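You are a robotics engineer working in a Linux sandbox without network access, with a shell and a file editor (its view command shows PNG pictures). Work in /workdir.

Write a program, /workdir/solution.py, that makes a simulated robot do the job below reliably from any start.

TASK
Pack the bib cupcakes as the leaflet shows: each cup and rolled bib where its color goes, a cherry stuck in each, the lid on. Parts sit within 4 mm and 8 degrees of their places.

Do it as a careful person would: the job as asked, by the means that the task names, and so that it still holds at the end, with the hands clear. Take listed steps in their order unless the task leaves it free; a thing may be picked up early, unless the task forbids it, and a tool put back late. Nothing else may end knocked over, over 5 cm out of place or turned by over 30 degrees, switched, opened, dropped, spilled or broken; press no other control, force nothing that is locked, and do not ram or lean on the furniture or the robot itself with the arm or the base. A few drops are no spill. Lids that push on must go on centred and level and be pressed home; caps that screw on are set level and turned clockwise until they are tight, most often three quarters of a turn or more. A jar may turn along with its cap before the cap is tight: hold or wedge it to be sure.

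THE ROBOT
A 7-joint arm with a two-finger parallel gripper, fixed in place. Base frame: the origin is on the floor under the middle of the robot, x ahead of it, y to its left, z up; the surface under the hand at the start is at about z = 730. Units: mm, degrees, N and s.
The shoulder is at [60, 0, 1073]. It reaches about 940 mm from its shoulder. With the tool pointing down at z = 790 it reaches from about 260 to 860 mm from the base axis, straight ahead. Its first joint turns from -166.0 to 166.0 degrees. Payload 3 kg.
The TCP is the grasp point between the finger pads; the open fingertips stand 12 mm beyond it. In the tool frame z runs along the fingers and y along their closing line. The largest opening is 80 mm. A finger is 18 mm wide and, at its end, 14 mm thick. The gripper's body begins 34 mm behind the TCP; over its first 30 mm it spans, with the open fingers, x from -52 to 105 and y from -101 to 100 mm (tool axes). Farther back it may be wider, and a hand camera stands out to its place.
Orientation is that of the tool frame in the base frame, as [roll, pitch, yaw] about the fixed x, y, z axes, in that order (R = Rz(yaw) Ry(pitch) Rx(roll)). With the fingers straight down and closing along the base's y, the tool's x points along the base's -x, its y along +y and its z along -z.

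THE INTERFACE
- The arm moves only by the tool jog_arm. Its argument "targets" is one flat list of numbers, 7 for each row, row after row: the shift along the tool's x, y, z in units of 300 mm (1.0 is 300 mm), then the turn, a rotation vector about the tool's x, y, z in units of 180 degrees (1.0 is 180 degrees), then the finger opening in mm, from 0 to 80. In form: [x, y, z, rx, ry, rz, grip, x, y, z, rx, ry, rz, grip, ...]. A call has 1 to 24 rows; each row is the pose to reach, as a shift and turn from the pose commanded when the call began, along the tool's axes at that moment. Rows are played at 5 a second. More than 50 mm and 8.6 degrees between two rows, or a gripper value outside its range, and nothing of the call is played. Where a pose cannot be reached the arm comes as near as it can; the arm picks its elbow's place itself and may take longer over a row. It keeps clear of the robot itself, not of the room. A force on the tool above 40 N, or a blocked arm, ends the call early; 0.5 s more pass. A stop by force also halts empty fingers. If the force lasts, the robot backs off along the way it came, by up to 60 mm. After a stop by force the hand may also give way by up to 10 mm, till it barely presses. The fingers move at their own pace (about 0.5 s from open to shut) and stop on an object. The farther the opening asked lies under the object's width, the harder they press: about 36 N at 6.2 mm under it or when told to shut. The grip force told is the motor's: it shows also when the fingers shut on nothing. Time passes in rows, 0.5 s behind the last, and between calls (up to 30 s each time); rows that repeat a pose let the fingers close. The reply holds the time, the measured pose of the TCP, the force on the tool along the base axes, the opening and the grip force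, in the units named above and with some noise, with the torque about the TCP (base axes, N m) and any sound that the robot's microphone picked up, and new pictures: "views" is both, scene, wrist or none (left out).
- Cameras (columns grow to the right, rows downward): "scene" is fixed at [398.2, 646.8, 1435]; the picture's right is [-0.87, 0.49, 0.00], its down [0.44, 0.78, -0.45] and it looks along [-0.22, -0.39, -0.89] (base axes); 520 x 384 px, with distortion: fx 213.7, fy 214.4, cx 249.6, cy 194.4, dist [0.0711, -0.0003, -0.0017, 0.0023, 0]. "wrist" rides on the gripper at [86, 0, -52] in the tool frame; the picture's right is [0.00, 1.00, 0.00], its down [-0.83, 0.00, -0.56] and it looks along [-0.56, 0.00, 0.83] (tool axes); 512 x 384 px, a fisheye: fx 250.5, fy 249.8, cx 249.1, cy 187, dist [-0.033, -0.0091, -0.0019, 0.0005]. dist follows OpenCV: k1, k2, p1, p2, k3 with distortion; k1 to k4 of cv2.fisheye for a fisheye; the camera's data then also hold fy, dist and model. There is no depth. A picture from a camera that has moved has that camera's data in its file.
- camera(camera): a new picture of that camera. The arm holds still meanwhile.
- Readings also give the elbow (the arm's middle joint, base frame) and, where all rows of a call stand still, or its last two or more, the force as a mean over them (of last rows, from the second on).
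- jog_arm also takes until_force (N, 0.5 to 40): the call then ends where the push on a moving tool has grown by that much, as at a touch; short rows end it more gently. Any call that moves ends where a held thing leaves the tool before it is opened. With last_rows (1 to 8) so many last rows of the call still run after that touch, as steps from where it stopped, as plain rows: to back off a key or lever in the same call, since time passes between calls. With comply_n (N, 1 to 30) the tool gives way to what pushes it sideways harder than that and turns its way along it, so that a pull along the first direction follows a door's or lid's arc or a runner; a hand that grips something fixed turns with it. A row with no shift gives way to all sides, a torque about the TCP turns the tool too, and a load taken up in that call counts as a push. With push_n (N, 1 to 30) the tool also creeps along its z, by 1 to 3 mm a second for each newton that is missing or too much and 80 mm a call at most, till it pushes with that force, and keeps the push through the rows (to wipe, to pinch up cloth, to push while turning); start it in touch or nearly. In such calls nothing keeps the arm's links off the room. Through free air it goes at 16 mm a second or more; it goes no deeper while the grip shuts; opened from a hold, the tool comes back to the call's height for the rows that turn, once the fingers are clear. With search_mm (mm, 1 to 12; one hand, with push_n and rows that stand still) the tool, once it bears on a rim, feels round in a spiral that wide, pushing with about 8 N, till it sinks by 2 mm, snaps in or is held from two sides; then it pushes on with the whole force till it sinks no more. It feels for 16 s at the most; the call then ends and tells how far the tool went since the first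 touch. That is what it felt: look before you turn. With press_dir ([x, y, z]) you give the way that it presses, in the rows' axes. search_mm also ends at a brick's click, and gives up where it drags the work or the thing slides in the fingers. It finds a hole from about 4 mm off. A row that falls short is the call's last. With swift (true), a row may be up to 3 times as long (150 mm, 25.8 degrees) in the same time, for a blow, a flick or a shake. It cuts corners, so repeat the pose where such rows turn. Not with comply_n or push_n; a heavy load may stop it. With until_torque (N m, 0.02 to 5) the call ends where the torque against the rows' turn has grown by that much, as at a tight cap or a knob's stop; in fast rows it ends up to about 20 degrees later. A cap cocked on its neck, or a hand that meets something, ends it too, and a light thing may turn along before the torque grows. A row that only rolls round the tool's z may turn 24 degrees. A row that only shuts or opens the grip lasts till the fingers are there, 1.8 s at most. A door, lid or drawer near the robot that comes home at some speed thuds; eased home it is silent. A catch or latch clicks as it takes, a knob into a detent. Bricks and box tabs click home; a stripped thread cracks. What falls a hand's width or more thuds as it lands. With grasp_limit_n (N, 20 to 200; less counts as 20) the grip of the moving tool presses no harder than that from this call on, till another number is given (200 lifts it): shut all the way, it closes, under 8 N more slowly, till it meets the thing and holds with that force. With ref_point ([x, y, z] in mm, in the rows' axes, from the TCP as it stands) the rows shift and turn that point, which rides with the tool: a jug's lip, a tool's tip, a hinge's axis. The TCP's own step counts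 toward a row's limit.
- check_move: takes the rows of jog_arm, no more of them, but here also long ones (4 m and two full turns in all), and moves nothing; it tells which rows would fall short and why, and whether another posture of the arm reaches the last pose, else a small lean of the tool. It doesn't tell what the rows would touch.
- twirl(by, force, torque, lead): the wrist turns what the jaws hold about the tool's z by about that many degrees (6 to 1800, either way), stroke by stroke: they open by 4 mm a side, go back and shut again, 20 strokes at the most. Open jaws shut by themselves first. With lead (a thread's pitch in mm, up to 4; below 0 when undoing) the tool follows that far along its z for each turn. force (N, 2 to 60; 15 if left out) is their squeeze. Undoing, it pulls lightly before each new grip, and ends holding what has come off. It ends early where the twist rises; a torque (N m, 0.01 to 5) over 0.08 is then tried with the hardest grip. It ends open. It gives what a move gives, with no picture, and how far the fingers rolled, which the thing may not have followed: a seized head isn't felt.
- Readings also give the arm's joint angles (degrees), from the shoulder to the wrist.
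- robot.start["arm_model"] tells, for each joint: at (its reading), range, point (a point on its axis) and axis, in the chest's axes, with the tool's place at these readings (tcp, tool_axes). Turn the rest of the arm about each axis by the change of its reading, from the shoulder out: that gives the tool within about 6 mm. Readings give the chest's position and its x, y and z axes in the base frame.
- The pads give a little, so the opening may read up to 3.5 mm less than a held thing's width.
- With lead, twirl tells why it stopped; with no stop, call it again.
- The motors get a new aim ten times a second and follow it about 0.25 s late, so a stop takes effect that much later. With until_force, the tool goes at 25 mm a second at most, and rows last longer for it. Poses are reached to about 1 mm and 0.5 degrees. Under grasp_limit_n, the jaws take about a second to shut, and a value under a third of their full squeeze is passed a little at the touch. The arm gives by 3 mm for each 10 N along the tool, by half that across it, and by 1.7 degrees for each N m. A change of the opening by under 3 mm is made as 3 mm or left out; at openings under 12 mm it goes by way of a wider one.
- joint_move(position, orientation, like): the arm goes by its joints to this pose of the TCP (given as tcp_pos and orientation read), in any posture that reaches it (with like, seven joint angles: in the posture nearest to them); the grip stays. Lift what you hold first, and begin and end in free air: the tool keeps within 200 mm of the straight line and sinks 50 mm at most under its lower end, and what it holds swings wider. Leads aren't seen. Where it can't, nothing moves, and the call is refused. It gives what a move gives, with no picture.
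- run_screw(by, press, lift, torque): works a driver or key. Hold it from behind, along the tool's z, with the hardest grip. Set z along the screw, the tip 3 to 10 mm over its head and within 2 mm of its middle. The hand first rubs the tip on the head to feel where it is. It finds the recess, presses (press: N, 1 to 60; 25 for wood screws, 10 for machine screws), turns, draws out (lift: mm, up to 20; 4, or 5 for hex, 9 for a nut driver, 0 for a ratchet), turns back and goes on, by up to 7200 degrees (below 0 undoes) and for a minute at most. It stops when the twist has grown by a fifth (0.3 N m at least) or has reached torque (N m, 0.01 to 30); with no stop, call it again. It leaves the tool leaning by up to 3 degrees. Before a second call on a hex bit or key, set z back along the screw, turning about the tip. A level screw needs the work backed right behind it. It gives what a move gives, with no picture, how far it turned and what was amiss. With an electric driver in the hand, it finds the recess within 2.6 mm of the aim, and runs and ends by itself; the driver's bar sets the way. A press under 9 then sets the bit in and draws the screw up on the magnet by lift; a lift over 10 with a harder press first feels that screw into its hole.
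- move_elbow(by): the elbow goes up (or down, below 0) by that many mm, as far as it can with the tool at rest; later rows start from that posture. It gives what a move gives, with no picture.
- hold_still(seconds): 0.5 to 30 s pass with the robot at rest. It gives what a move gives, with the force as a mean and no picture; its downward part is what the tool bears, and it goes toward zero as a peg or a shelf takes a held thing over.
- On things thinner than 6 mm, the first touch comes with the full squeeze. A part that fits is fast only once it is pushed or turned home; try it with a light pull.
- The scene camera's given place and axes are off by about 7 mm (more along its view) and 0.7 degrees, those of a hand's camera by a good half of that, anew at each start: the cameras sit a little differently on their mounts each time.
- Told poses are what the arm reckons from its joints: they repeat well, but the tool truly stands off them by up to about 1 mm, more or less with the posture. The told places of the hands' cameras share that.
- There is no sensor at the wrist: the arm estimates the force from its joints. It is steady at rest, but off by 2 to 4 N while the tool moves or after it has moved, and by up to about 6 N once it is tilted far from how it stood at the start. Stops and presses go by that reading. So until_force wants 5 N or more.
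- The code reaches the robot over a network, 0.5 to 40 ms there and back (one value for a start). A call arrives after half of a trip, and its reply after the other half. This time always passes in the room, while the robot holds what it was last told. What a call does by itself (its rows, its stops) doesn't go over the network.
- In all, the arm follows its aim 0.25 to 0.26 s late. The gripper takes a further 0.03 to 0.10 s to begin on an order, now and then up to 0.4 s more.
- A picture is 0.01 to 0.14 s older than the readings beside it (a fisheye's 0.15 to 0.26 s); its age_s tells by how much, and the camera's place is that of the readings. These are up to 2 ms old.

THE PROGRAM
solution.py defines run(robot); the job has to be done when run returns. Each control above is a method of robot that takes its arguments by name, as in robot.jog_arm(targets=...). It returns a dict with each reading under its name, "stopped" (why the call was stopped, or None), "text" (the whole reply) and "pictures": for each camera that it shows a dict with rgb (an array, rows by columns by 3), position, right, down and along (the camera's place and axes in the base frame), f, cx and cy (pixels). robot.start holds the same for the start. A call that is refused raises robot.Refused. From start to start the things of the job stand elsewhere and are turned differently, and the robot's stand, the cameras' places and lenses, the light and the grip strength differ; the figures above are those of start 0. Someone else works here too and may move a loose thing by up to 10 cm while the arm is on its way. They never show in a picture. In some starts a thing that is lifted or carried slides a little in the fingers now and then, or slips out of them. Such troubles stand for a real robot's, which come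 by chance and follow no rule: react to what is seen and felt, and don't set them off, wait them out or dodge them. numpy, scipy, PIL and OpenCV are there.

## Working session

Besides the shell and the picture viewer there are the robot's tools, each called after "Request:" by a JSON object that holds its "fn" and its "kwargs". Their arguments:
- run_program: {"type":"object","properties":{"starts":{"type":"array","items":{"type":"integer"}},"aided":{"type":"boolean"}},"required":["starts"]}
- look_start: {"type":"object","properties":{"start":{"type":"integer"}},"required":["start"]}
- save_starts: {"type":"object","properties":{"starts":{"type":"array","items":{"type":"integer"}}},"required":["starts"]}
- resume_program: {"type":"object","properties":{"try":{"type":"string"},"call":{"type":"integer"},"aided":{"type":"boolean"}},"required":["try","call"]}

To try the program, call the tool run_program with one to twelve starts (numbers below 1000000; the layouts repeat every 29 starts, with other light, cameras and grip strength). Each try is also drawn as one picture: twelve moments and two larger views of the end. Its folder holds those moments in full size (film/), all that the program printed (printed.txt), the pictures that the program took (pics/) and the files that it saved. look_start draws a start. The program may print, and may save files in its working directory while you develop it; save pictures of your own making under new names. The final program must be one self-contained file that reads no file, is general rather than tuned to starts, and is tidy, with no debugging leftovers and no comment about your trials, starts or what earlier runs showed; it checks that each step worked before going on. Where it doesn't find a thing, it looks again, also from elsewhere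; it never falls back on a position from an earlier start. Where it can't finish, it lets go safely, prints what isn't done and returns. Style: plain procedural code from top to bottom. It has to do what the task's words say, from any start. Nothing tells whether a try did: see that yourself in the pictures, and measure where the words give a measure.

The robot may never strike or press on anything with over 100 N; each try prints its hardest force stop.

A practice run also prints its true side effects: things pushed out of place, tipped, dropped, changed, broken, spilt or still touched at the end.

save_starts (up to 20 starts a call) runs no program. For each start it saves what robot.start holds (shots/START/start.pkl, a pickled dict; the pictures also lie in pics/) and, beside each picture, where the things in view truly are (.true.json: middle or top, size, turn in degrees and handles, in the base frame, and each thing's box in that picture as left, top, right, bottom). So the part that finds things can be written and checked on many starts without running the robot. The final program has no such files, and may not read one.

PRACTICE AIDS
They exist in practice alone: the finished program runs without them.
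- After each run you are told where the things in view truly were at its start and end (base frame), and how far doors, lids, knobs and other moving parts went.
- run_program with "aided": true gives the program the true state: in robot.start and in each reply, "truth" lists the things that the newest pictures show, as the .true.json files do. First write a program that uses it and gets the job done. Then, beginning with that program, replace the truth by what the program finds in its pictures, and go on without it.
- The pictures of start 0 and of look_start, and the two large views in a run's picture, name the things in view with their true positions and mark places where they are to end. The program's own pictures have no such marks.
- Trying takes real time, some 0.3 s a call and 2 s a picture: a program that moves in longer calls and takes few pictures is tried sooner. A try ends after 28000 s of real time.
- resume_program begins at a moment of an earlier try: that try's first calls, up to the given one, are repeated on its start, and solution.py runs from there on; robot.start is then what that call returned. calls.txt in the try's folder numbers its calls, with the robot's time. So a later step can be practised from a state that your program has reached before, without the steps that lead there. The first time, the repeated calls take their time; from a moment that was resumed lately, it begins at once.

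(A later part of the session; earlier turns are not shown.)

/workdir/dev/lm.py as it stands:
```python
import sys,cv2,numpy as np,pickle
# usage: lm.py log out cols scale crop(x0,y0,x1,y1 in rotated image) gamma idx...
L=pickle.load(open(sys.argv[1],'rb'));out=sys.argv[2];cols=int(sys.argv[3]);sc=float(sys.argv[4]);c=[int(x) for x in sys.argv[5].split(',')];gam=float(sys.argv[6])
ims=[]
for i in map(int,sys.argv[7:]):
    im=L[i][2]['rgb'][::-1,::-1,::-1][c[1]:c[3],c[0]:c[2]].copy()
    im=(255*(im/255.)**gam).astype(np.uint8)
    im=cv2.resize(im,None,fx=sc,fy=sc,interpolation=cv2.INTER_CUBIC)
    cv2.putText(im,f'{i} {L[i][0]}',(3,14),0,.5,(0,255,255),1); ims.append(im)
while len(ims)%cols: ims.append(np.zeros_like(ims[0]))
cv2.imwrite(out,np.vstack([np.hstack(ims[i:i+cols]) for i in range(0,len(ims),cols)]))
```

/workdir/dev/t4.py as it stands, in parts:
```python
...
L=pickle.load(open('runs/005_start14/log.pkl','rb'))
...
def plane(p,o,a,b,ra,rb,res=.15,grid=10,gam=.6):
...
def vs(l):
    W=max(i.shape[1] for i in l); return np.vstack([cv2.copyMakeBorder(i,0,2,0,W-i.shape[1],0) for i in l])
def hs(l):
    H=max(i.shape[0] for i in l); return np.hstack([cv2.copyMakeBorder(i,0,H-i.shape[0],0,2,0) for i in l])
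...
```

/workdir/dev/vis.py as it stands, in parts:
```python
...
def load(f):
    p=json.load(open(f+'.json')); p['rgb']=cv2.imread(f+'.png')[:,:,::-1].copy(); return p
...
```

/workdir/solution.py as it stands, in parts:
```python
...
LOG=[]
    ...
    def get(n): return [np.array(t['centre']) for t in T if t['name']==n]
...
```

View /workdir/dev/a.png

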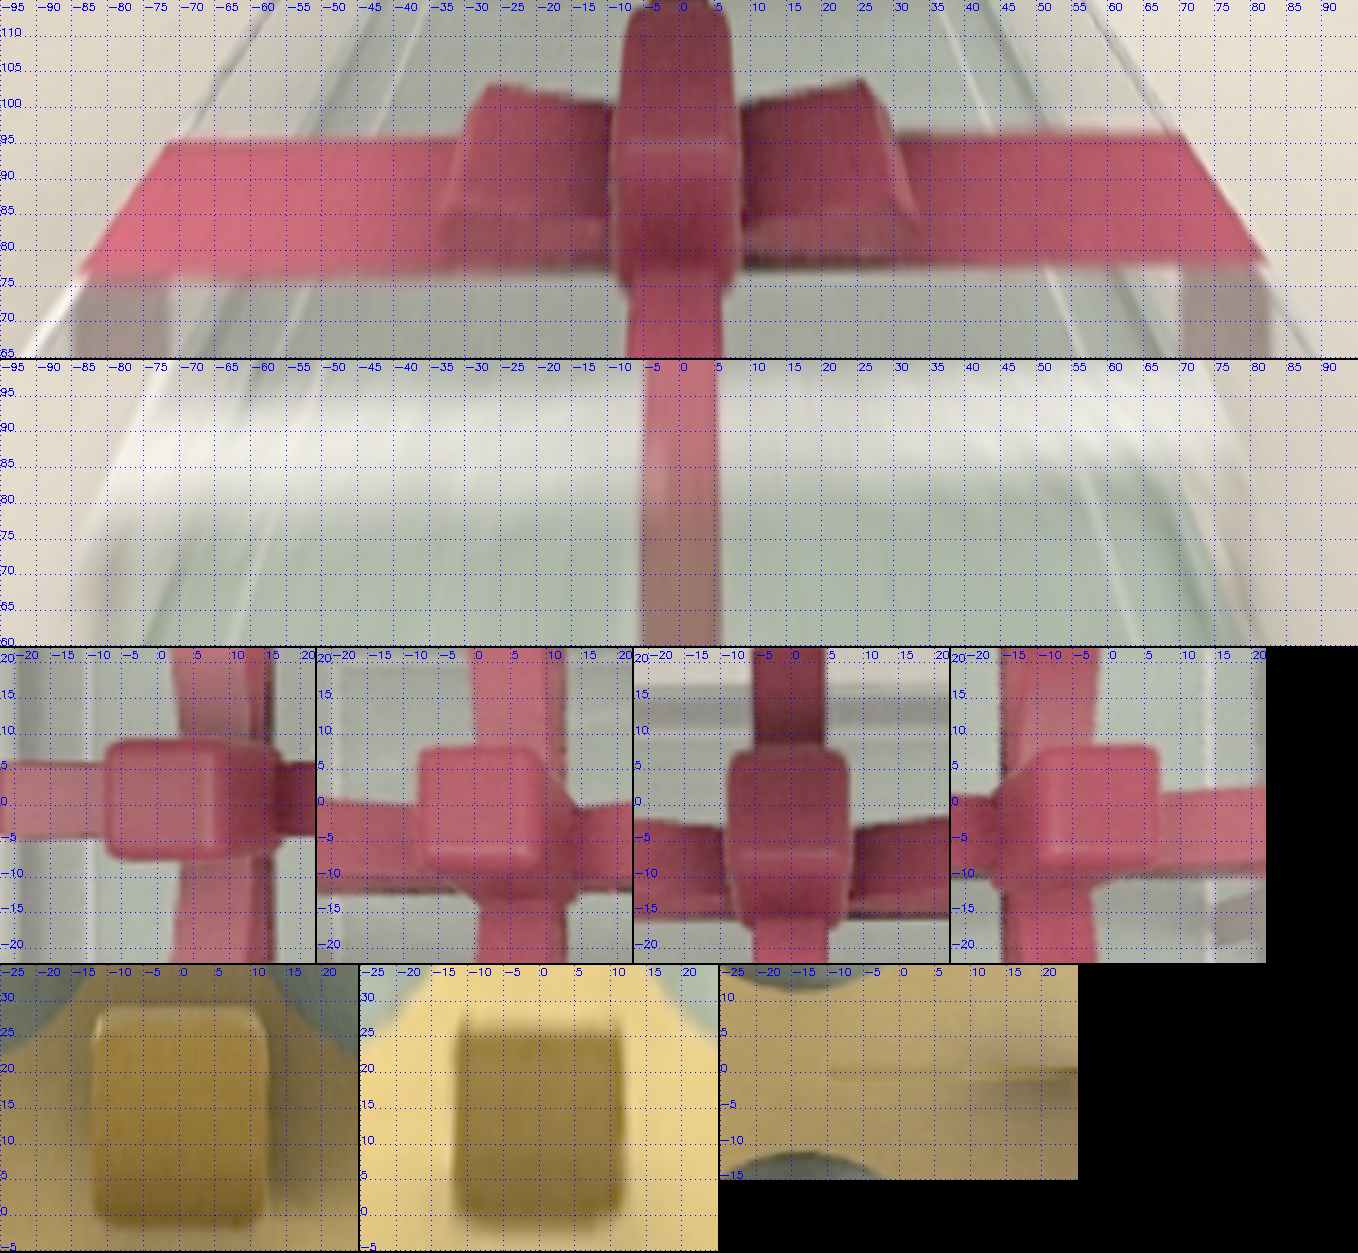

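```bash
cd /workdir
cat > dev/base2.py <<'E'
import numpy as np, cv2, pickle
from scipy.spatial.transform import Rotation as Rot
np.set_printoptions(suppress=True,precision=1)
S={};LOG=[]
def pose_of(r):
    return np.array(r['tcp_pos'],float), Rot.from_euler('xyz',r['orientation'],degrees=True).as_matrix()
def ori(a):
    return (Rot.from_euler('z',a[0],degrees=True)*Rot.from_euler('y',-a[1],degrees=True)).as_matrix()@np.diag([-1.,1,-1])
def hd(a): return np.array([np.cos(np.radians(a)),np.sin(np.radians(a)),0])
def init(robot):
    S['robot']=robot;S['p'],S['R']=pose_of(robot.start); S['g']=robot.start['gripper_width']; S['r']=robot.start
    x=-S['R'][:,0]; az=np.degrees(np.arctan2(x[1],x[0])); j=robot.start['joint angles']; ref=j[0]-j[6]
    S['a']=np.array([az+360*round((ref-az)/360),-np.degrees(np.arcsin(S['R'][2,0]))*-1])
def go(p=None,a=None,g=None,step=45,hold=0,**kw):
    p=S['p'] if p is None else np.array(p,float); a=S['a'] if a is None else np.array(a,float); g=S['g'] if g is None else g
    n=int(max(1,np.ceil(np.linalg.norm(p-S['p'])/step),np.ceil(np.linalg.norm(a-S['a'])/8)))
    W=[(S['p']+(p-S['p'])*i/n,S['a']+(a-S['a'])*i/n) for i in range(1,n+1)]+[(p,a)]*hold
    while W:
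        w,W=W[:20],W[20:]; rows=[]
        for q,b in w: rows+=list(S['R'].T@(q-S['p'])/300)+list(Rot.from_matrix(S['R'].T@ori(b)).as_rotvec()/np.pi)+[g]
        r=S['robot'].jog_arm(targets=[float(x) for x in rows],**kw)
        S['p'],S['a']=w[-1];S['R']=ori(S['a']);S['g']=g;S['r']=r
        if r['stopped']:
            print('STOPPED',r['stopped'],r['tcp_pos'],r['wrist_force']); S['p'],S['R']=pose_of(r); break
    return r
def say(t):
    r=S['r']; print(t,'cmd',S['p'],'off',np.array(r['tcp_pos'])-S['p'],'F',r.get('mean force',r['wrist_force']),'w',r['gripper_width'],r['grasp_force'],[l for l in r['text'].split('\n') if 'sound' in l or 'hear' in l])
def look(tag,names=()):
    c=S['robot'].camera(camera='wrist'); LOG.append((tag,{k:v for k,v in S['r'].items() if k!='pictures'},c['pictures']['wrist'],c.get('truth')))
    pickle.dump(LOG,open('log.pkl','wb'))
    for t in c.get('truth',[]):
        if t['name'] in names and np.hypot(*(np.array(t['centre'])-S['p'])[:2])<35: print('   ',len(LOG)-1,tag,t['name'],t['centre'],t['yaw'],t['tilt'])
Z=np.array([0,0,1.])
E
cat dev/base2.py > solution.py; cat >> solution.py <<'E'
def run(robot):
    init(robot)
    go(S['p']+Z*20)
    B=np.array([363.7,362.0,730]); by=-18.4
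    go(B+Z*150,[45,0]); go(B+hd(45)*130+Z*30,g=0); go(S['p']-Z*14,hold=3); say('air')
    for i in range(6): go(S['p']-Z*1.5,hold=3); say('table')
    go(S['p']+Z*150,g=30)
    I=np.array([120.55,555.6,755]); 
    go(I+Z*100,[40.3+90,0]); go(I+Z*15,hold=1); go(g=0,hold=4,grasp_limit_n=40); say('tab'); go(I+Z*110,hold=1); look('ins held',['card insert'])
    go(B+Z*140,[by+180,0]); go(B+Z*(35+36+6),hold=2); say('over'); look('ins over',['card insert','cupcake box'])
    for z in(66,55,45,40,38,36,34): go(B+Z*z,step=5,hold=3); say('down')
    go(g=20,hold=2); go(B+Z*150,hold=1); look('ins in',['card insert','cupcake box'])
    def slot(x,y): return B+hd(by)*40.5*x+hd(by+90)*40.5*y
    for c,s in(([465,165],(1,-1)),([590,174],(-1,-1))):
        C=np.array(c+[735.]); go(C+Z*140,[0,0],g=76); go(C+Z*100,hold=1); look('cup hover',['baking cup']); go(C+Z*37,hold=1)
        go(g=0,hold=6,grasp_limit_n=20); say('cup'); go(C+Z*130,hold=2); say('cup up');look('cup held',['baking cup'])
        P=slot(*s); az=by+45+(90 if s[0]*s[1]<0 else 0); go(P+Z*140,[az,0]); go(P+Z*80,hold=1); look('cup over',['baking cup'])
        for z in(55,45,42,40,38): go(P+Z*z,step=5,hold=3); say('down')
        go(g=S['r']['gripper_width']+6,hold=3); go(P+Z*140,hold=1); look('cup in',['baking cup'])
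    for c,s,h in(([645,102],(1,-1),46),([525,107],(-1,-1),42)):
        C=np.array(c+[735.]); go(C+Z*140,[0,0],g=70); go(C+Z*110,hold=1); look('bib hover',['rolled bib']); go(C+Z*h,hold=1)
        go(g=0,hold=6,grasp_limit_n=20); say('bib'); go(C+Z*150,hold=2); say('bib up');look('bib held',['rolled bib'])
        P=slot(*s); az=by+45+(90 if s[0]*s[1]<0 else 0); go(P+Z*150,[az,0]); go(P+Z*95,hold=1); look('bib over',['rolled bib','baking cup'])
        for z in(70,60,56,53,51): go(P+Z*z,step=5,hold=3); say('down')
        go(g=S['r']['gripper_width']+8,hold=3); go(P+Z*140,hold=1); look('bib in',['rolled bib','baking cup'])
    go(B+Z*100-hd(45)*140,[45,45],hold=1); look('side')
E
```

```text
(no output)
```

Request:
{"fn": "run_program", "kwargs": {"starts": [14], "aided": true}}

```text
start 14: the program ran to its end; ended at 145 s after 104 calls; force stops 0; side effects: none; picture: runs/006_start14/film.png
truly, at the start (base frame, mm): cupcake box middle [364.0, 362.0, 748.0], turned -19.0 degrees; card insert middle [121.0, 555.0, 759.0], turned -50.0 degrees; clear lid middle [268.0, 679.0, 783.0], turned -50.0 degrees; baking cup middle [465.0, 165.0, 754.0], turned -44.0 degrees; rolled bib middle [628.0, 231.0, 763.0], turned -137.0 degrees; felt cherry pick middle [653.0, 360.0, 757.0], turned -45.0 degrees; baking cup middle [584.0, 49.0, 754.0], turned -44.0 degrees; rolled bib middle [531.0, 232.0, 763.0], turned 26.0 degrees; felt cherry pick middle [725.0, 247.0, 741.0], turned -77.0 degrees; baking cup middle [590.0, 174.0, 754.0], turned -44.0 degrees; rolled bib middle [525.0, 107.0, 763.0], turned 96.0 degrees; felt cherry pick middle [721.0, 164.0, 741.0], turned 101.0 degrees; baking cup middle [579.0, 300.0, 754.0], turned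 -58.0 degrees; rolled bib middle [645.0, 102.0, 763.0], turned 175.0 degrees; felt cherry pick middle [667.0, 295.0, 741.0], turned -171.0 degrees; bib cupcake leaflet middle [603.0, 646.0, 863.0], turned -46.0 degrees
truly, at the end (base frame, mm): cupcake box middle [364.0, 361.0, 748.0], turned -19.0 degrees; card insert middle [364.0, 361.0, 758.0], turned -19.0 degrees; clear lid middle [268.0, 679.0, 783.0], turned -50.0 degrees; baking cup middle [390.0, 310.0, 753.0], turned 72.0 degrees; rolled bib middle [628.0, 231.0, 763.0], turned -137.0 degrees; felt cherry pick middle [653.0, 360.0, 757.0], turned -45.0 degrees; baking cup middle [584.0, 49.0, 754.0], turned -44.0 degrees; rolled bib middle [531.0, 232.0, 763.0], turned 26.0 degrees; felt cherry pick middle [725.0, 247.0, 741.0], turned -77.0 degrees; baking cup middle [313.0, 336.0, 753.0], turned -18.0 degrees; rolled bib middle [605.0, 152.0, 763.0], turned 95.0 degrees; felt cherry pick middle [721.0, 164.0, 741.0], turned 101.0 degrees; baking cup middle [579.0, 300.0, 754.0], turned -58.0 degrees; rolled bib middle [391.0, 311.0, 765.0], turned -69.0 degrees; lid tray middle [196.0, 619.0, 736.0], turned -50.0 degrees; bib tray middle [619.0, 203.0, 739.0], turned -44.0 degrees
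]
    6 cup in baking cup [389.0, 310.0, 753.0] 72.0 0
    7 cup hover baking cup [590.0, 174.0, 754.0] -44.0 0
cup cmd [590. 174. 772.] off [ 0.  -0.2  0.1] F [-0.69, 1.03, 0.27] w 52.3 18.5 []
cup up cmd [590. 174. 865.] off [ 0.1 -0.4  0.4] F [-0.39, 1.09, 0.22] w 52.3 18.4 []
    8 cup held baking cup [590.0, 174.0, 847.0] -45.0 0
    9 cup over baking cup [313.0, 336.0, 792.0] -18.0 0
down cmd [312.5 336.4 785. ] off [ 0.1 -0.3  0.1] F [-0.55, 0.85, 1.63] w 52.3 18.6 []
down cmd [312.5 336.4 775. ] off [ 0.2 -0.4  0.5] F [-0.58, 0.45, 2.92] w 52.3 18.5 []
down cmd [312.5 336.4 772. ] off [ 0.1 -0.4  0.5] F [-0.79, 0.96, 1.93] w 52.3 18.7 []
down cmd [312.5 336.4 770. ] off [ 0.2 -0.3  1.1] F [-0.75, 0.97, 3.27] w 52.3 18.1 []
down cmd [312.5 336.4 768. ] off [ 0.3 -0.2  3.1] F [-1.92, -0.37, 9.9] w 52.3 18.7 []
    10 cup in baking cup [313.0, 336.0, 753.0] -18.0 0
    11 bib hover rolled bib [645.0, 102.0, 763.0] 175.0 0
bib cmd [645. 102. 781.] off [0.5 0.3 0.2] F [-0.41, 0.93, 1.35] w 45.6 18.5 []
bib up cmd [645. 102. 885.] off [0.  0.  0.4] F [-0.4, 2.15, 1.27] w 45.6 18.3 []
    12 bib held rolled bib [644.0, 102.0, 867.0] 175.0 0
    13 bib over baking cup [389.0, 310.0, 753.0] 72.0 0
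    13 bib over rolled bib [389.0, 310.0, 807.0] -69.0 0
down cmd [389.3 310.8 800. ] off [-0.  -0.1  0.4] F [-0.88, 0.71, 0.95] w 45.6 18.1 []
down cmd [389.3 310.8 790. ] off [0.1 0.2 0.3] F [-1.08, 1.25, 0.57] w 45.6 18.4 []
down cmd [389.3 310.8 786. ] off [0.2 0.2 0. ] F [-1.19, 1.13, 0.72] w 45.6 18.5 []
down cmd [389.3 310.8 783. ] off [0.5 0.4 1.2] F [-1.5, 0.6, 3.75] w 45.6 17.9 []
down cmd [389.3 310.8 781. ] off [0.8 0.7 2.9] F [-2.41, -0.38, 8.72] w 45.6 18.0 []
    14 bib in baking cup [390.0, 310.0, 753.0] 72.0 0
    14 bib in rolled bib [391.0, 311.0, 765.0] -69.0 0
bib cmd [525. 107. 777.] off [-0.2  0.1  0.2] F [-0.71, 0.19, 1.98] w 0.0 7.7 []
bib up cmd [525. 107. 885.] off [-0.2  0.2  0.6] F [-1.1, 0.89, 1.13] w 0.0 8.3 []
    17 bib over baking cup [313.0, 336.0, 753.0] -18.0 0
down cmd [312.5 336.4 800. ] off [ 0.3  0.  -0.1] F [-0.48, 0.7, 1.08] w 0.0 8.4 []
down cmd [312.5 336.4 790. ] off [ 0.3 -0.1  0.3] F [-0.53, 0.94, 1.43] w 0.0 8.8 []
down cmd [312.5 336.4 786. ] off [0.3 0.1 0.2] F [-1.11, 0.81, 0.98] w 0.0 8.3 []
down cmd [312.5 336.4 783. ] off [ 0.1 -0.2  0.4] F [-0.59, 0.05, 0.96] w 0.0 8.1 []
down cmd [312.5 336.4 781. ] off [ 0.3 -0.3  0.3] F [0.31, 0.08, 1.61] w 0.0 8.4 []
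    18 bib in baking cup [313.0, 336.0, 753.0] -18.0 0
```

```bash
cd /workdir; head -34 runs/006_start14/printed.txt; L=runs/006_start14/log.pkl; python3 dev/lm.py $L dev/a.png 3 1.1 20,20,492,384 0.7 0 1 2 4 5 12 13 14 19
```

```text
air cmd [455.6 453.9 746. ] off [ 0.1 -0.4  0. ] F [-0.25, 0.48, 1.01] w 0.0 19.7 []
table cmd [455.6 453.9 744.5] off [-0.1 -0.2  0.2] F [-0.29, 0.97, 0.95] w 0.0 19.6 []
table cmd [455.6 453.9 743. ] off [ 0.1 -0.1  0.1] F [-0.95, 1.07, 0.71] w 0.0 19.4 []
table cmd [455.6 453.9 741.5] off [-0.  -0.3  0.9] F [-1.95, 0.48, 3.53] w 0.0 19.3 []
table cmd [455.6 453.9 740. ] off [-0.  -0.3  2.4] F [-2.42, -0.16, 5.83] w 0.0 19.4 []
table cmd [455.6 453.9 738.5] off [-0.  -0.3  3.8] F [-3.72, -1.56, 10.15] w 0.0 19.2 []
table cmd [455.6 453.9 737. ] off [-0.  -0.3  5.3] F [-4.41, -2.38, 12.47] w 0.0 19.3 []
tab cmd [120.5 555.6 770. ] off [-0.3 -0.1  0.4] F [-0.34, 0.66, 2.55] w 2.0 25.0 []
    0 ins held card insert [121.0, 554.0, 853.0] -50.0 0
over cmd [363.7 362.  807. ] off [ 0.5  0.2 -0.2] F [0.39, 1.66, 1.36] w 2.0 24.4 []
    1 ins over cupcake box [364.0, 362.0, 748.0] -19.0 0
    1 ins over card insert [364.0, 362.0, 795.0] -19.0 0
down cmd [363.7 362.  796. ] off [0.5 0.  0. ] F [0.11, 1.52, 2.65] w 2.0 25.1 []
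down cmd [363.7 362.  785. ] off [0.3 0.1 0.3] F [-0.53, 2.22, 0.97] w 2.0 24.7 []
down cmd [363.7 362.  775. ] off [ 0.3 -0.1  0.3] F [-1.36, 2.13, 2.31] w 2.0 24.8 []
down cmd [363.7 362.  770. ] off [0.5 0.1 0.2] F [-1.71, 2.08, 1.58] w 2.0 24.7 []
down cmd [363.7 362.  768. ] off [0.4 0.  1.6] F [-2.08, 1.69, 5.69] w 2.0 24.9 []
down cmd [363.7 362.  766. ] off [0.4 0.1 3.6] F [-3.23, 0.42, 10.39] w 2.0 25.0 []
down cmd [363.7 362.  764. ] off [0.5 0.1 5.6] F [-4.42, -0.97, 15.51] w 2.0 25.1 []
    2 ins in cupcake box [364.0, 362.0, 748.0] -19.0 0
    2 ins in card insert [364.0, 362.0, 758.0] -19.0 0
    3 cup hover baking cup [465.0, 165.0, 754.0] -44.0 0
cup cmd [465. 165. 772.] off [ 0.1 -0.1  0.2] F [-1.26, 0.95, 1.49] w 51.9 18.3 []
cup up cmd [465. 165. 865.] off [-0.2 -0.1  0.7] F [-0.13, 1.19, 2.2] w 51.9 18.3 []
    4 cup held baking cup [465.0, 165.0, 847.0] -44.0 0
    5 cup over baking cup [389.0, 311.0, 792.0] 72.0 0
down cmd [389.3 310.8 785. ] off [ 0.3 -0.4  0.6] F [-1.12, 0.4, 1.22] w 51.9 18.5 []
down cmd [389.3 310.8 775. ] off [ 0.5 -0.3  0.6] F [-0.37, 0.65, 1.42] w 51.9 18.1 []
down cmd [389.3 310.8 772. ] off [ 0.4 -0.4  0.4] F [-0.5, 1.08, 0.92] w 51.9 18.2 []
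down cmd [389.3 310.8 770. ] off [ 0.3 -0.4  1.2] F [-0.38, 0.75, 3.63] w 51.9 18.8 []
down cmd [389.3 310.8 768. ] off [ 0.4 -0.3  3.1] F [-1.45, -0.37, 9.81] w 51.9 18.1 []
    6 cup in baking cup [389.0, 310.0, 753.0] 72.0 0
    7 cup hover baking cup [590.0, 174.0, 754.0] -44.0 0
cup cmd [590. 174. 772.] off [ 0.  -0.2  0.1] F [-0.69, 1.03, 0.27] w 52.3 18.5 []
```

View /workdir/dev/a.png

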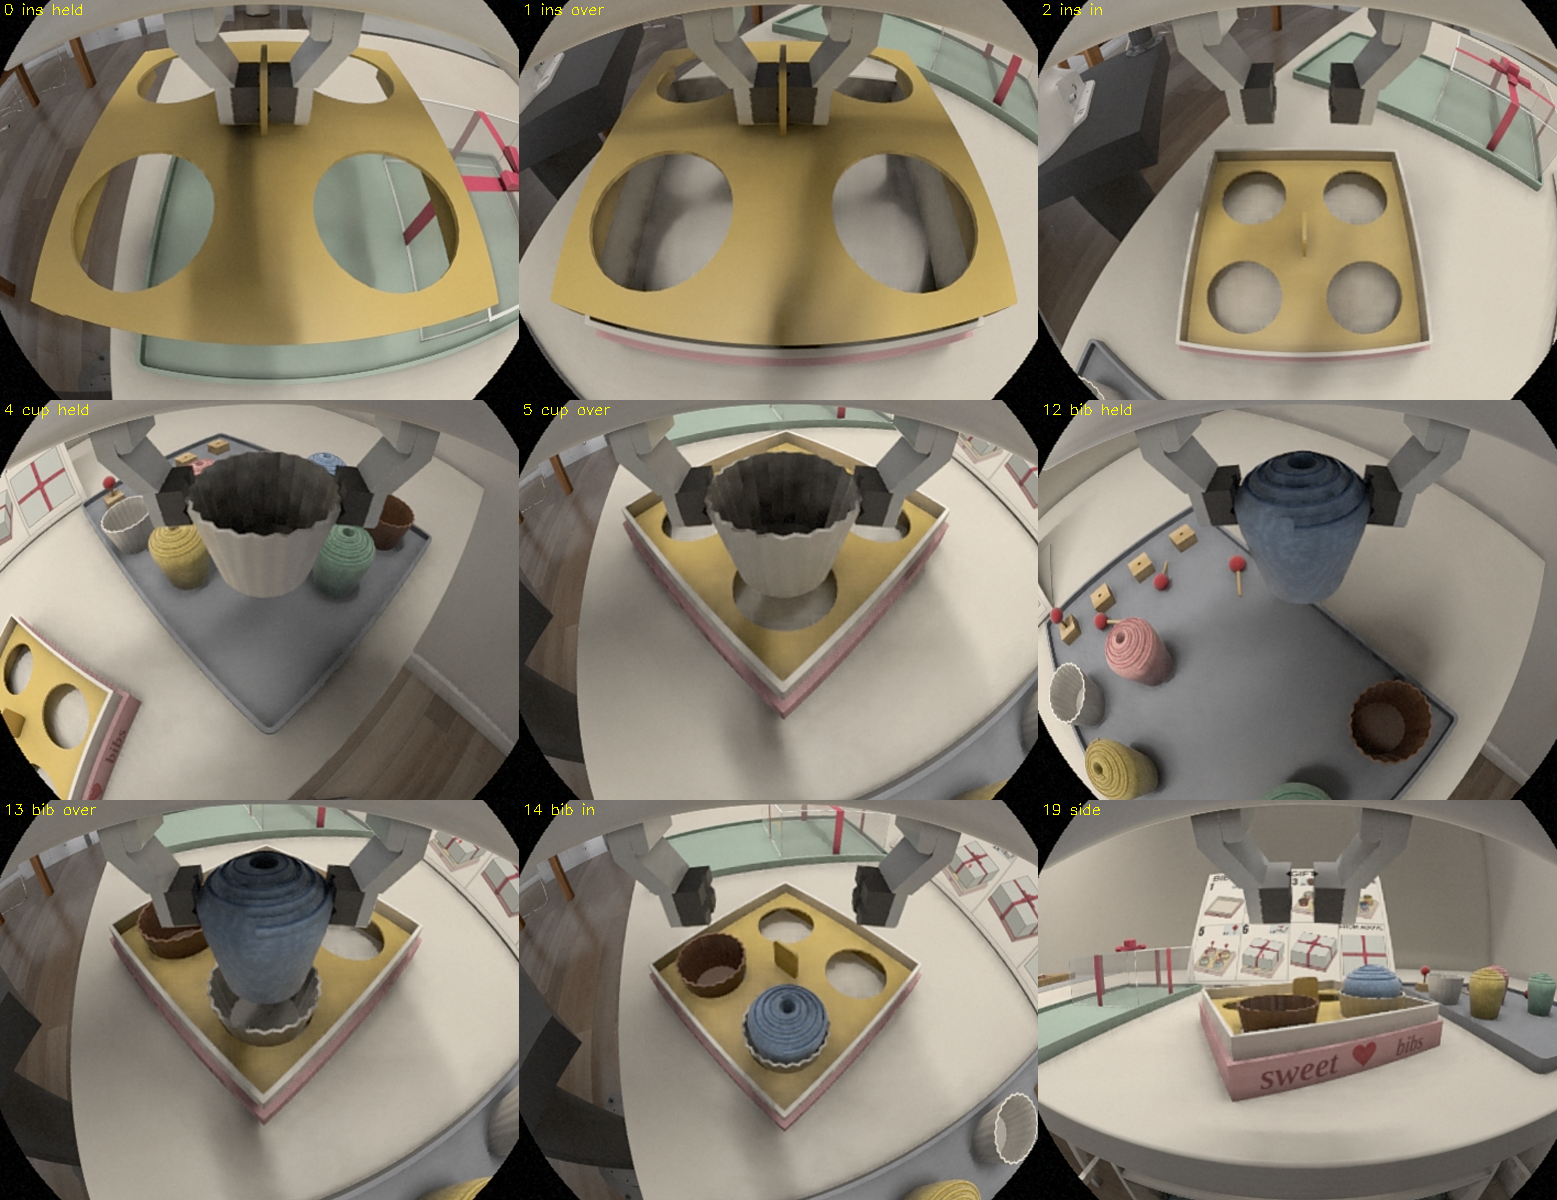

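```bash
cd /workdir
tail -3 runs/006_start14/calls.txt; cat > dev/t6.py <<'E'
import sys; sys.path.insert(0,'dev')
from t4 import *
X=np.array([1.,0,0]);Y=np.array([0,1.,0])
o=[]
for i,c in((38,[725,247]),(39,[725,247]),(40,[721,164]),(41,[721,164]),(42,[667,295]),(43,[667,295])):
    o.append(plane(L[i][2],c+[743.7],X,Y,(-32,32),(-32,32),.2,10))
cv2.imwrite('dev/a.png',vs([hs(o[:4]),hs(o[4:]+[plane(L[i][2],[653,360,769.5],X,Y,(-32,32),(-32,32),.2,10) for i in(36,37)])]))
E
python3 dev/t6.py
```

```text
102 140.1 s camera
103 144.7 s jog_arm
104 144.7 s camera
```

View /workdir/dev/a.png

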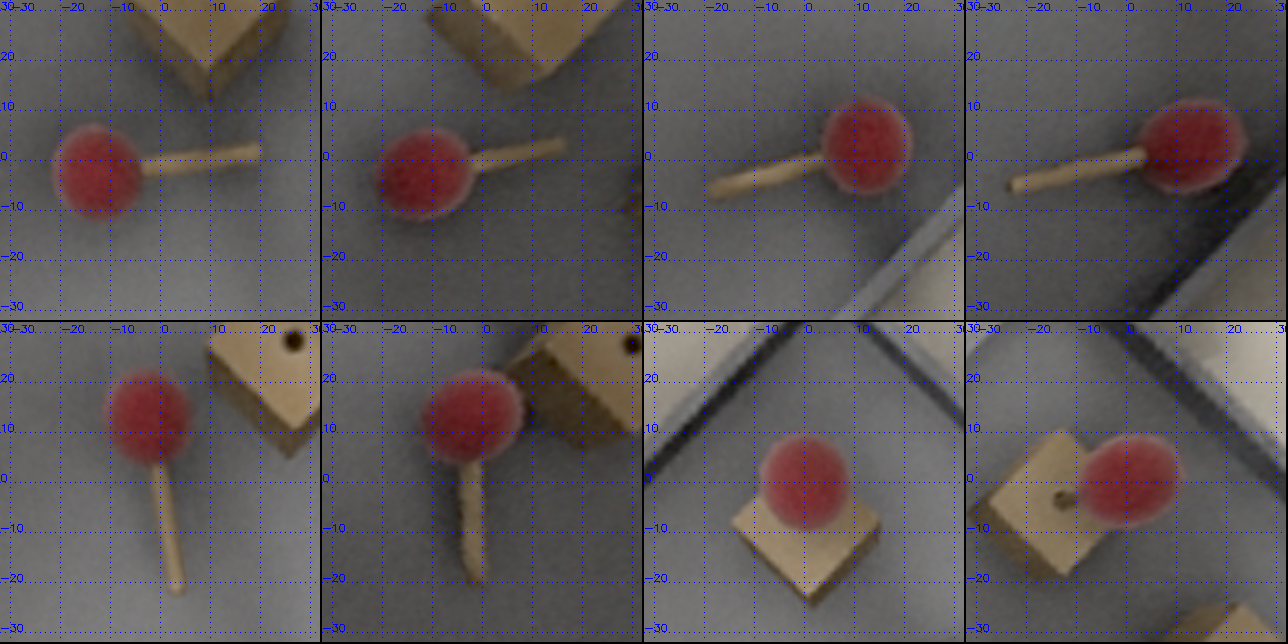

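```bash
cd /workdir
cat dev/base2.py > solution.py; cat >> solution.py <<'E'
def run(robot):
    init(robot); print(S['a']); S['a'][1]=45
    go(S['p']+Z*120,[45,0],g=0)
    B=np.array([363.7,361.5,730]); by=-18.6
    def slot(x,y): return B+hd(by)*40.5*x+hd(by+90)*40.5*y
    P=slot(1,-1)+[1,0.3,0]
    # standing cherry
    C=np.array([653.2,360,769.5]); go(C+Z*100,[30,0],g=36); go(C+Z*3,hold=1); go(g=0,hold=6,grasp_limit_n=20); say('cherry')
    go(C+Z*30,step=5,hold=2); say('up'); go(C+Z*100,hold=1); look('held',['felt cherry pick'])
    go(P+Z*150,[by+135,0]); go(P+Z*(63+37.3+6),hold=2); look('over',['felt cherry pick','rolled bib'])
    for z in(0,-4,-8,-12,-16,-20,-23,-25,-27,-29): go(P+Z*(63+37.3+z),step=2,hold=3); say('down %d'%z)
    look('in',['felt cherry pick','rolled bib']); go(g=30,hold=3); go(P+Z*150,hold=1); look('out',['felt cherry pick','rolled bib'])
    go(P+Z*75,hold=1); go(g=0,hold=6); go(P+Z*150,step=5,hold=1); say('pulled'); look('pulled',['felt cherry pick','rolled bib'])
    go([560,130,900],[0,0]); go([560,60,900]); go([520,130,790]);go(g=30,hold=3); go([520,130,900],hold=1); look('dropped',['felt cherry pick'])
    # lying cherry
    C=np.array([712.3,244.2,743.7]); az=13
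    go(C+Z*120,[az,39],g=30); go(C+Z*50,hold=1); look('hover'); go(C+Z*7.7,step=10,hold=3); say('at'); go(g=0,hold=6); say('cherry')
    go(C+Z*100,hold=1); look('held',['felt cherry pick'])
    b=ori(S['a']).T@(-Z*7.7); print('ball in tool',b)
    go(P+Z*200,[by+135,0]); a=[by+135,-39]; o=-ori(a)@b
    go(P+Z*150+o,a); go(P+o+Z*(63+34.3+6),hold=2); look('over',['felt cherry pick','rolled bib'])
    for z in(0,-4,-8,-12,-16,-20,-23,-25,-27,-29): go(P+o+Z*(63+34.3+z),step=2,hold=3); say('down %d'%z)
    look('in',['felt cherry pick','rolled bib']); go(g=30,hold=3); go(P+Z*150,hold=1); look('out',['felt cherry pick','rolled bib'])
    go(P+Z*220,[by+135,0])
    # lid
    Lp=np.array([267.6,679.2,735]); go(Lp+Z*200,[40,20],g=36); go(Lp+Z*103,hold=1)
    for z in(101,99.5,98,96.5): go(Lp+Z*z,hold=3); say('knot %.1f'%z)
    go(Lp+Z*99.5); go(g=0,hold=6,grasp_limit_n=200); say('lid'); go(Lp+Z*200,hold=1); say('up'); look('lid held',['clear lid'])
    go(B+Z*220,[by+90,20]); go(B+Z*(36+99.5+6),hold=2); look('lid over',['clear lid','cupcake box'])
    for z in(36,32,28,25,23,21,19): go(B+Z*(99.5+z),step=2,hold=3); say('down %d'%z)
    go(g=36,hold=3); go(B+Z*220,hold=1); look('lid on',['clear lid','cupcake box'])
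    # hand outline
    Q=np.array([500,490,730.]); go(Q+Z*250,[45,0],g=0)
    Q=np.array([230,830,730.])
    Q=np.array([540,-150,730.]); go([500,100,1000],[0,0]); go(Q+[130,0,200],[0,0]); Q=S['p']-Z*200
    for t in(39,50,60,70,-20,-30,-40,-50):
        go(Q+Z*110,[-45 if t>0 else -45,t]); go(Q+Z*80); r=go(Q+Z*0,step=4,until_force=6); print('tilt',t,r['tcp_pos'],r['moment']); go(S['p']+Z*40)
E
```

```text
(no output)
```

Request:
{"fn": "resume_program", "kwargs": {"try": "runs/006_start14", "call": 103, "aided": true}}

```text
start 14: the program crashed; ended at 174 s after 20 calls; force stops 1, the hardest at 43 N; side effects: none; picture: runs/007_start14/film.png
truly, at the start (base frame, mm): cupcake box middle [364.0, 362.0, 748.0], turned -19.0 degrees; card insert middle [121.0, 555.0, 759.0], turned -50.0 degrees; clear lid middle [268.0, 679.0, 783.0], turned -50.0 degrees; baking cup middle [465.0, 165.0, 754.0], turned -44.0 degrees; rolled bib middle [628.0, 231.0, 763.0], turned -137.0 degrees; felt cherry pick middle [653.0, 360.0, 757.0], turned -45.0 degrees; baking cup middle [584.0, 49.0, 754.0], turned -44.0 degrees; rolled bib middle [531.0, 232.0, 763.0], turned 26.0 degrees; felt cherry pick middle [725.0, 247.0, 741.0], turned -77.0 degrees; baking cup middle [590.0, 174.0, 754.0], turned -44.0 degrees; rolled bib middle [525.0, 107.0, 763.0], turned 96.0 degrees; felt cherry pick middle [721.0, 164.0, 741.0], turned 101.0 degrees; baking cup middle [579.0, 300.0, 754.0], turned -58.0 degrees; rolled bib middle [645.0, 102.0, 763.0], turned 175.0 degrees; felt cherry pick middle [667.0, 295.0, 741.0], turned -171.0 degrees; bib cupcake leaflet middle [603.0, 646.0, 863.0], turned -46.0 degrees
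truly, at the end (base frame, mm): cupcake box middle [364.0, 361.0, 748.0], turned -19.0 degrees; card insert middle [364.0, 361.0, 758.0], turned -19.0 degrees; clear lid middle [268.0, 679.0, 783.0], turned -50.0 degrees; rolled bib middle [628.0, 231.0, 763.0], turned -137.0 degrees; baking cup middle [584.0, 49.0, 754.0], turned -44.0 degrees; rolled bib middle [531.0, 232.0, 763.0], turned 26.0 degrees; felt cherry pick middle [725.0, 247.0, 741.0], turned -77.0 degrees; baking cup middle [313.0, 336.0, 753.0], turned -18.0 degrees; rolled bib middle [605.0, 152.0, 763.0], turned 95.0 degrees; felt cherry pick middle [721.0, 164.0, 741.0], turned 101.0 degrees; baking cup middle [579.0, 300.0, 754.0], turned -58.0 degrees; bib tray middle [619.0, 203.0, 739.0], turned -44.0 degrees; lid tray middle [196.0, 619.0, 736.0], turned -50.0 degrees
[-315.1  -45.1]
cherry cmd [653.2 360.  772.5] off [-513.   111.3   68.2] F [-1.18, -0.04, 2.84] w 0.0 15.3 []
up cmd [653.2 360.  799.5] off [-503.2  101.7   65. ] F [-0.95, -1.16, 2.82] w 0.0 15.0 []
    1 over rolled bib [391.0, 311.0, 765.0] -69.0 0
down 0 cmd [390.2 310.5 830.3] off [-118.7  -62.3  -76.3] F [-0.78, 0.19, 2.57] w 0.0 16.0 []
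down -4 cmd [390.2 310.5 826.3] off [-120.   -60.8  -75.4] F [-1.08, 0.42, 2.51] w 0.0 15.3 []
down -8 cmd [390.2 310.5 822.3] off [-121.5  -59.9  -73.6] F [-0.24, -0.91, 5.88] w 0.0 15.6 []
down -12 cmd [390.2 310.5 818.3] off [-121.5  -59.6  -70.7] F [2.41, -4.11, 11.77] w 0.0 15.8 []
down -16 cmd [390.2 310.5 814.3] off [-121.4  -59.5  -66.8] F [4.24, -7.22, 22.82] w 0.0 15.6 []
down -20 cmd [390.2 310.5 810.3] off [-121.4  -59.5  -62.8] F [8.53, -13.11, 31.06] w 0.0 15.7 []
STOPPED stopped in row 3: the force on the tool passed its limit at 43 N (the readings are from after the stop); the commanded pose is now the measured one [269.1, 250.5, 748.1] [0.6, -1.3, 5.4]
down -23 cmd [269.1 250.5 748.1] off [0. 0. 0.] F [0.6, -1.3, 5.4] w 0.4 0.8 []
Traceback (most recent call last):
  File "solution.py", line 44, in run
    for z in(0,-4,-8,-12,-16,-20,-23,-25,-27,-29): go(P+Z*(63+37.3+z),step=2,hold=3); say('down %d'%z)
                                                   ~~^^^^^^^^^^^^^^^^^^^^^^^^^^^^^^^
  File "solution.py", line 21, in go
    r=S['robot'].jog_arm(targets=[float(x) for x in rows],**kw)
Refused: row 1 steps farther than a row can; nothing moved
```

```bash
cd /workdir; cat > dev/kin.py <<'E'
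import numpy as np, pickle
from scipy.spatial.transform import Rotation as Rot
st=pickle.load(open('/workdir/shots/14/start.pkl','rb')); M=st['arm_model']; CH=np.array(st['chest position'])
AX=np.array(M['axis']);PT=np.array(M['point'])+CH;Q0=np.array(M['at']);RG=np.array(M['range'])
def rod(a,t):
    K=np.array([[0,-a[2],a[1]],[a[2],0,-a[0]],[-a[1],a[0],0]]); return np.eye(3)+np.sin(t)*K+(1-np.cos(t))*K@K
def fk(q):
    R=np.eye(3);t=np.zeros(3);A=[];P=[]
    for i in range(7):
        A.append(R@AX[i]);P.append(R@PT[i]+t); r=rod(AX[i],np.radians(q[i]-Q0[i])); t=t+R@(PT[i]-r@PT[i]); R=R@r
    p=R@(np.array(M['tcp'])+CH)+t; A=np.array(A)
    return p,R@np.array(M['tool_axes']).T,np.vstack([np.cross(A,p-np.array(P)).T,A.T*200])
def ori(a):
    return (Rot.from_euler('z',a[0],degrees=True)*Rot.from_euler('y',-a[1],degrees=True)).as_matrix()@np.diag([-1.,1,-1])
def ik(q,p,R,it=30,k=0):
    q=np.array(q,float)
    for _ in range(it):
        P,Q,J=fk(q); e=np.r_[p-P,200*Rot.from_matrix(R@Q.T).as_rotvec()]
        if np.linalg.norm(e)<.2: break
        d=np.degrees(J.T@np.linalg.solve(J@J.T+25*np.eye(6),e)); d*=min(1,10/abs(d).max())
        q=np.clip(q+d,RG[:,0],RG[:,1])
    return q,np.linalg.norm(e)
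if __name__=='__main__':
    np.set_printoptions(suppress=True,precision=1,linewidth=150)
    L=pickle.load(open('/workdir/runs/006_start14/log.pkl','rb'))
    for l in L[-8:]: print(l[0],l[1]['joint angles'],l[1]['tcp_pos'],l[1]['orientation'])
    L=pickle.load(open('/workdir/runs/005_start14/log.pkl','rb'))
    prev=None
    for l in L[:44]:
        r=l[1];q=r['joint angles'];p=np.array(r['tcp_pos']);R=Rot.from_euler('xyz',r['orientation'],degrees=True)
        P,Q,J=fk(q)
        if prev:
            qq=prev[0]; w=(R*prev[2].inv()).as_rotvec()
            for s in np.linspace(0,1,20): qq,e=ik(qq,prev[1]+(p-prev[1])*s,(Rot.from_rotvec(w*s)*prev[2]).as_matrix())
            print(P-p,np.array(q),qq-q)
        prev=(q,p,R)
E
python3 dev/kin.py
```

```text
bib held [17.4, 22.4, -7.7, 118.0, 4.8, 39.7, 6.7] [645.0, 102.0, 885.4] [179.8, 0.2, 179.9]
bib over [26.3, 13.7, 15.4, 146.0, -10.3, 21.2, -65.5] [388.7, 311.0, 825.2] [180.0, -0.1, -63.6]
bib in [23.2, 6.1, 19.6, 146.6, -4.6, 27.9, -69.6] [388.9, 311.2, 870.4] [180.0, -0.1, -63.6]
bib hover [13.5, 12.6, -0.5, 141.8, 0.3, 25.7, 12.9] [524.8, 106.7, 845.1] [-180.0, -0.2, 179.8]
bib held [13.4, 6.7, -0.4, 141.9, 0.1, 31.6, 13.1] [524.8, 107.2, 885.6] [-180.0, -0.1, 179.8]
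bib over [33.7, 10.1, 17.4, 152.1, -9.4, 18.4, 33.1] [312.4, 335.7, 825.0] [179.9, 0.0, -153.3]
bib in [31.1, 1.6, 21.7, 152.7, -1.2, 25.8, 27.3] [312.4, 336.3, 870.2] [179.9, 0.0, -153.4]
side [-57.2, 47.3, 77.1, 171.8, -159.6, 46.1, 113.9] [264.6, 263.0, 830.5] [179.7, 45.1, -135.1]
[ 0.1 -0.2 -0.3] [ 48.9  -1.3   3.6 150.9   0.4  30.5  26. ] [ 0.9 -0.  -0.8  0.  -0.  -0.  -0. ]
[-0.3 -0.3 -0.3] [ 46.5  -1.5   1.1 151.2   0.1  30.3 -23.6] [ 0.8 -0.  -0.8 -0.  -0.  -0.1  0. ]
[0.2 0.6 0.1] [  40.4    7.6    4.2  138.8   -1.    33.6 -115.7] [ 1.7 -0.1 -1.7  0.1  0.4 -0.  -0.2]
[-0.5 -0.  -0.5] [  42.2   11.     5.5  133.8   -1.9   35.5 -156.6] [-4.   0.1  3.9 -0.  -1.3 -0.   0.8]
[0.3 0.3 0.4] [  39.5   10.5    1.6  135.6   -0.7   34.  -119.2] [ 3.3 -0.  -3.2  0.1  1.1 -0.1 -0.8]
[0.3 0.  0.6] [  42.3   20.6   -0.1  136.1   -0.1   23.4 -118.5] [-1.8  0.1  1.6  0.  -1.4 -0.1  0.9]
[0.3 0.5 0.7] [ 44.6  -5.2   1.  157.    0.7  28.1 -26.1] [ 10.    0.  -10.5   0.1  -2.   -0.    1.4]
[0. 0. 0.] [ 44.5  10.6   1.6 154.5  -0.2  14.9 -24.9] [ 0.5 -0.  -0.5  0.   0.3 -0.  -0.1]
[-0.3  0.1 -0.2] [ 48.7   2.5  11.1 147.3  -0.9  30.1  79.5] [ 13.3  -0.1 -13.2   0.    1.2  -0.   -0.9]
[-0.4 -0.1  0.3] [ 53.7  15.2   4.3 146.3  -3.4  18.4  80. ] [-4.5  0.2  3.9 -0.1 -3.3  0.   2.4]
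[ 0.6 -0.3 -0.6] [ 69.   17.7  19.2 124.4  -9.5  39.4 104.9] [ 5.2 -0.5 -5.2  0.   2.5 -0.2 -1.7]
[0.1 0.3 0.3] [ 59.4  13.5  27.2 131.6 -10.1  36.7  54.2] [ 0.2 -0.  -0.2  0.   0.1  0.  -0.1]
[-0.1  0.1  0.1] [ 44.7  15.   35.2 131.  -14.   37.7 -39.6] [-2.6  0.5  2.6 -0.1 -1.4  0.2  1.1]
[ 0.3  0.2 -0.1] [  36.    29.4   46.8  117.1  -30.2   46.  -119. ] [ 0.5 -0.3 -0.5  0.1  0.5 -0.1 -0.3]
[-0.2  0.4 -0. ] [  41.4   33.2   41.3  124.1  -38.3   36.  -109.6] [ 0.1 -0.1 -0.1  0.1  0.2  0.  -0.1]
[-0.3  0.4  0.3] [ 41.9  15.5  38.  131.  -15.8  37.7 -38.5] [ 3.5 -0.7 -3.5  0.2  1.8 -0.3 -1.3]
[-1.  -0.4 -0. ] [ 52.4  30.3  30.7 123.1 -28.   33.5 -26.6] [ 0.3 -0.1 -0.4 -0.   0.2 -0.1 -0.1]
[-0.3  0.2 -0.6] [ 45.7  38.1  31.7  89.8 -22.4  58.6 -46.2] [ 0.5 -0.3 -0.7  0.2  0.4 -0.2 -0.3]
[-0.5  0.   0.3] [ 50.9  45.8  29.5  84.7 -25.3  56.2 -42.9] [-0.   0.  -0.   0.  -0.1 -0.1  0.1]
[ 0.3 -0.3 -0.3] [ 52.2  34.   24.3  93.6 -16.2  56.   -3.2] [ 0.   0.  -0.  -0.1  0.1  0.   0.1]
[-0.2  0.2  0.1] [ 56.1  44.7  22.1  83.6 -18.8  55.4  -2. ] [-0.   0.   0.  -0.   0.   0.1 -0.1]
[-0.1  0.3 -0.4] [ 60.5  33.2  16.3  92.9 -10.9  55.3  40.4] [ 0.  -0.1 -0.1  0.1  0.1 -0.  -0.1]
[-0.2  0.4 -0.2] [ 61.   43.1  14.7  84.4 -12.5  53.9  39.1] [ 0.  -0.1 -0.1  0.1  0.1  0.   0. ]
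[-0.2  0.5  0.9] [71.  36.8  5.2 85.2 -3.9 58.2 97.3] [ 0.   0.  -0.1  0.1  0.1 -0.  -0. ]
[ 0.1 -0.2 -0.3] [68.5 40.6  4.5 87.3 -3.9 52.4 94.5] [ 0.1 -0.  -0.   0.  -0.  -0.  -0. ]
[ 0.1 -0.4 -0.3] [ 54.8 -16.6  -2.4 147.5  -0.8  49.   23. ] [-4.2 -0.   4.3 -0.   1.6 -0.  -1.2]
[-0.1  0.1 -0.2] [ 34.6   9.8 -12.4 148.7   5.6  21.9  62.2] [ 1.5  0.  -1.4 -0.1  0.8  0.1 -0.5]
[ 0.  -0.3 -0.1] [ 21.8   9.9   0.6 148.   -0.8  22.2 -21.7] [ 1.  -0.  -0.9  0.   0.3 -0.1 -0.3]
[-0.6  0.1 -0.4] [   8.3    9.1   13.7  149.9   -5.7   21.4 -107.7] [ 0.9 -0.1 -0.9  0.   0.3 -0.1 -0.2]
[-0.  -0.   0.2] [ 38.6  18.8 -12.5 131.9   7.7  30.   65.2] [ 0.3  0.  -0.2 -0.   0.2 -0.  -0.1]
[-0.2 -0.   0.1] [ 22.9  18.9   3.4 131.1  -2.7  30.  -16.3] [ 0.8  0.  -0.7 -0.   0.4 -0.1 -0.2]
[ 0.2 -0.1 -0.2] [  6.4  19.   19.5 132.7 -12.8  29.9 -98.9] [ 0.7 -0.1 -0.6  0.   0.4 -0.  -0.4]
[ 0.  -0.3 -0.3] [ 33.5  30.2 -12.3 112.7  10.1  38.   59.7] [ 1.2  0.1 -1.2 -0.1  0.9  0.1 -0.6]
[-0.4  0.5 -0.4] [ 19.3  30.1   3.3 111.9  -3.   38.  -20.3] [-0.9  0.   0.9 -0.1 -0.7  0.1  0.5]
[-0.7  0.2 -0.7] [   2.7   30.7   20.6  113.8  -17.    38.2 -101. ] [ 0.5 -0.1 -0.5 -0.   0.4 -0.1 -0.3]
[-0.   0.4  0.1] [ 25.4  44.1  10.2  86.8 -19.7  55.  -54.8] [ 0.3 -0.1 -0.3  0.1  0.1 -0.1 -0.1]
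[-0.1  0.9 -0.3] [30.8 39.6  0.8 95.  -1.  45.3 12. ] [ 0.3 -0.1 -0.4  0.   0.3  0.1 -0.1]
[0.3 0.5 0.3] [ 16.8  47.3   7.6  83.6 -19.2  53.2 -65.8] [-0.8  0.1  1.  -0.  -1.   0.2  0.5]
[-0. -0.  0.] [21.3 43.8 -1.1 90.1  1.  46.2 -0.2] [ 0.3  0.  -0.4 -0.   0.4  0.  -0.3]
[-0.1  0.4 -0.1] [  9.8  41.8   7.5  93.8 -20.4  47.5 -70.3] [ 0.4 -0.1 -0.5  0.   0.3 -0.1 -0.2]
[-0.4  0.9  0. ] [15.8 39.4 -2.1 98.2  2.3 42.5 -7.6] [-0.9  0.   0.9 -0.  -0.9 -0.   0.5]
[0.2 0.3 0.5] [ 20.6  42.    9.   93.1 -20.5  50.1 -58.7] [ 0.3 -0.  -0.4  0.   0.4 -0.  -0.2]
[-0.7  0.7 -0.2] [ 26.   38.4   0.1 100.1  -0.2  41.4   6.1] [ 0.3  0.  -0.4 -0.1  0.3  0.1 -0.2]
```

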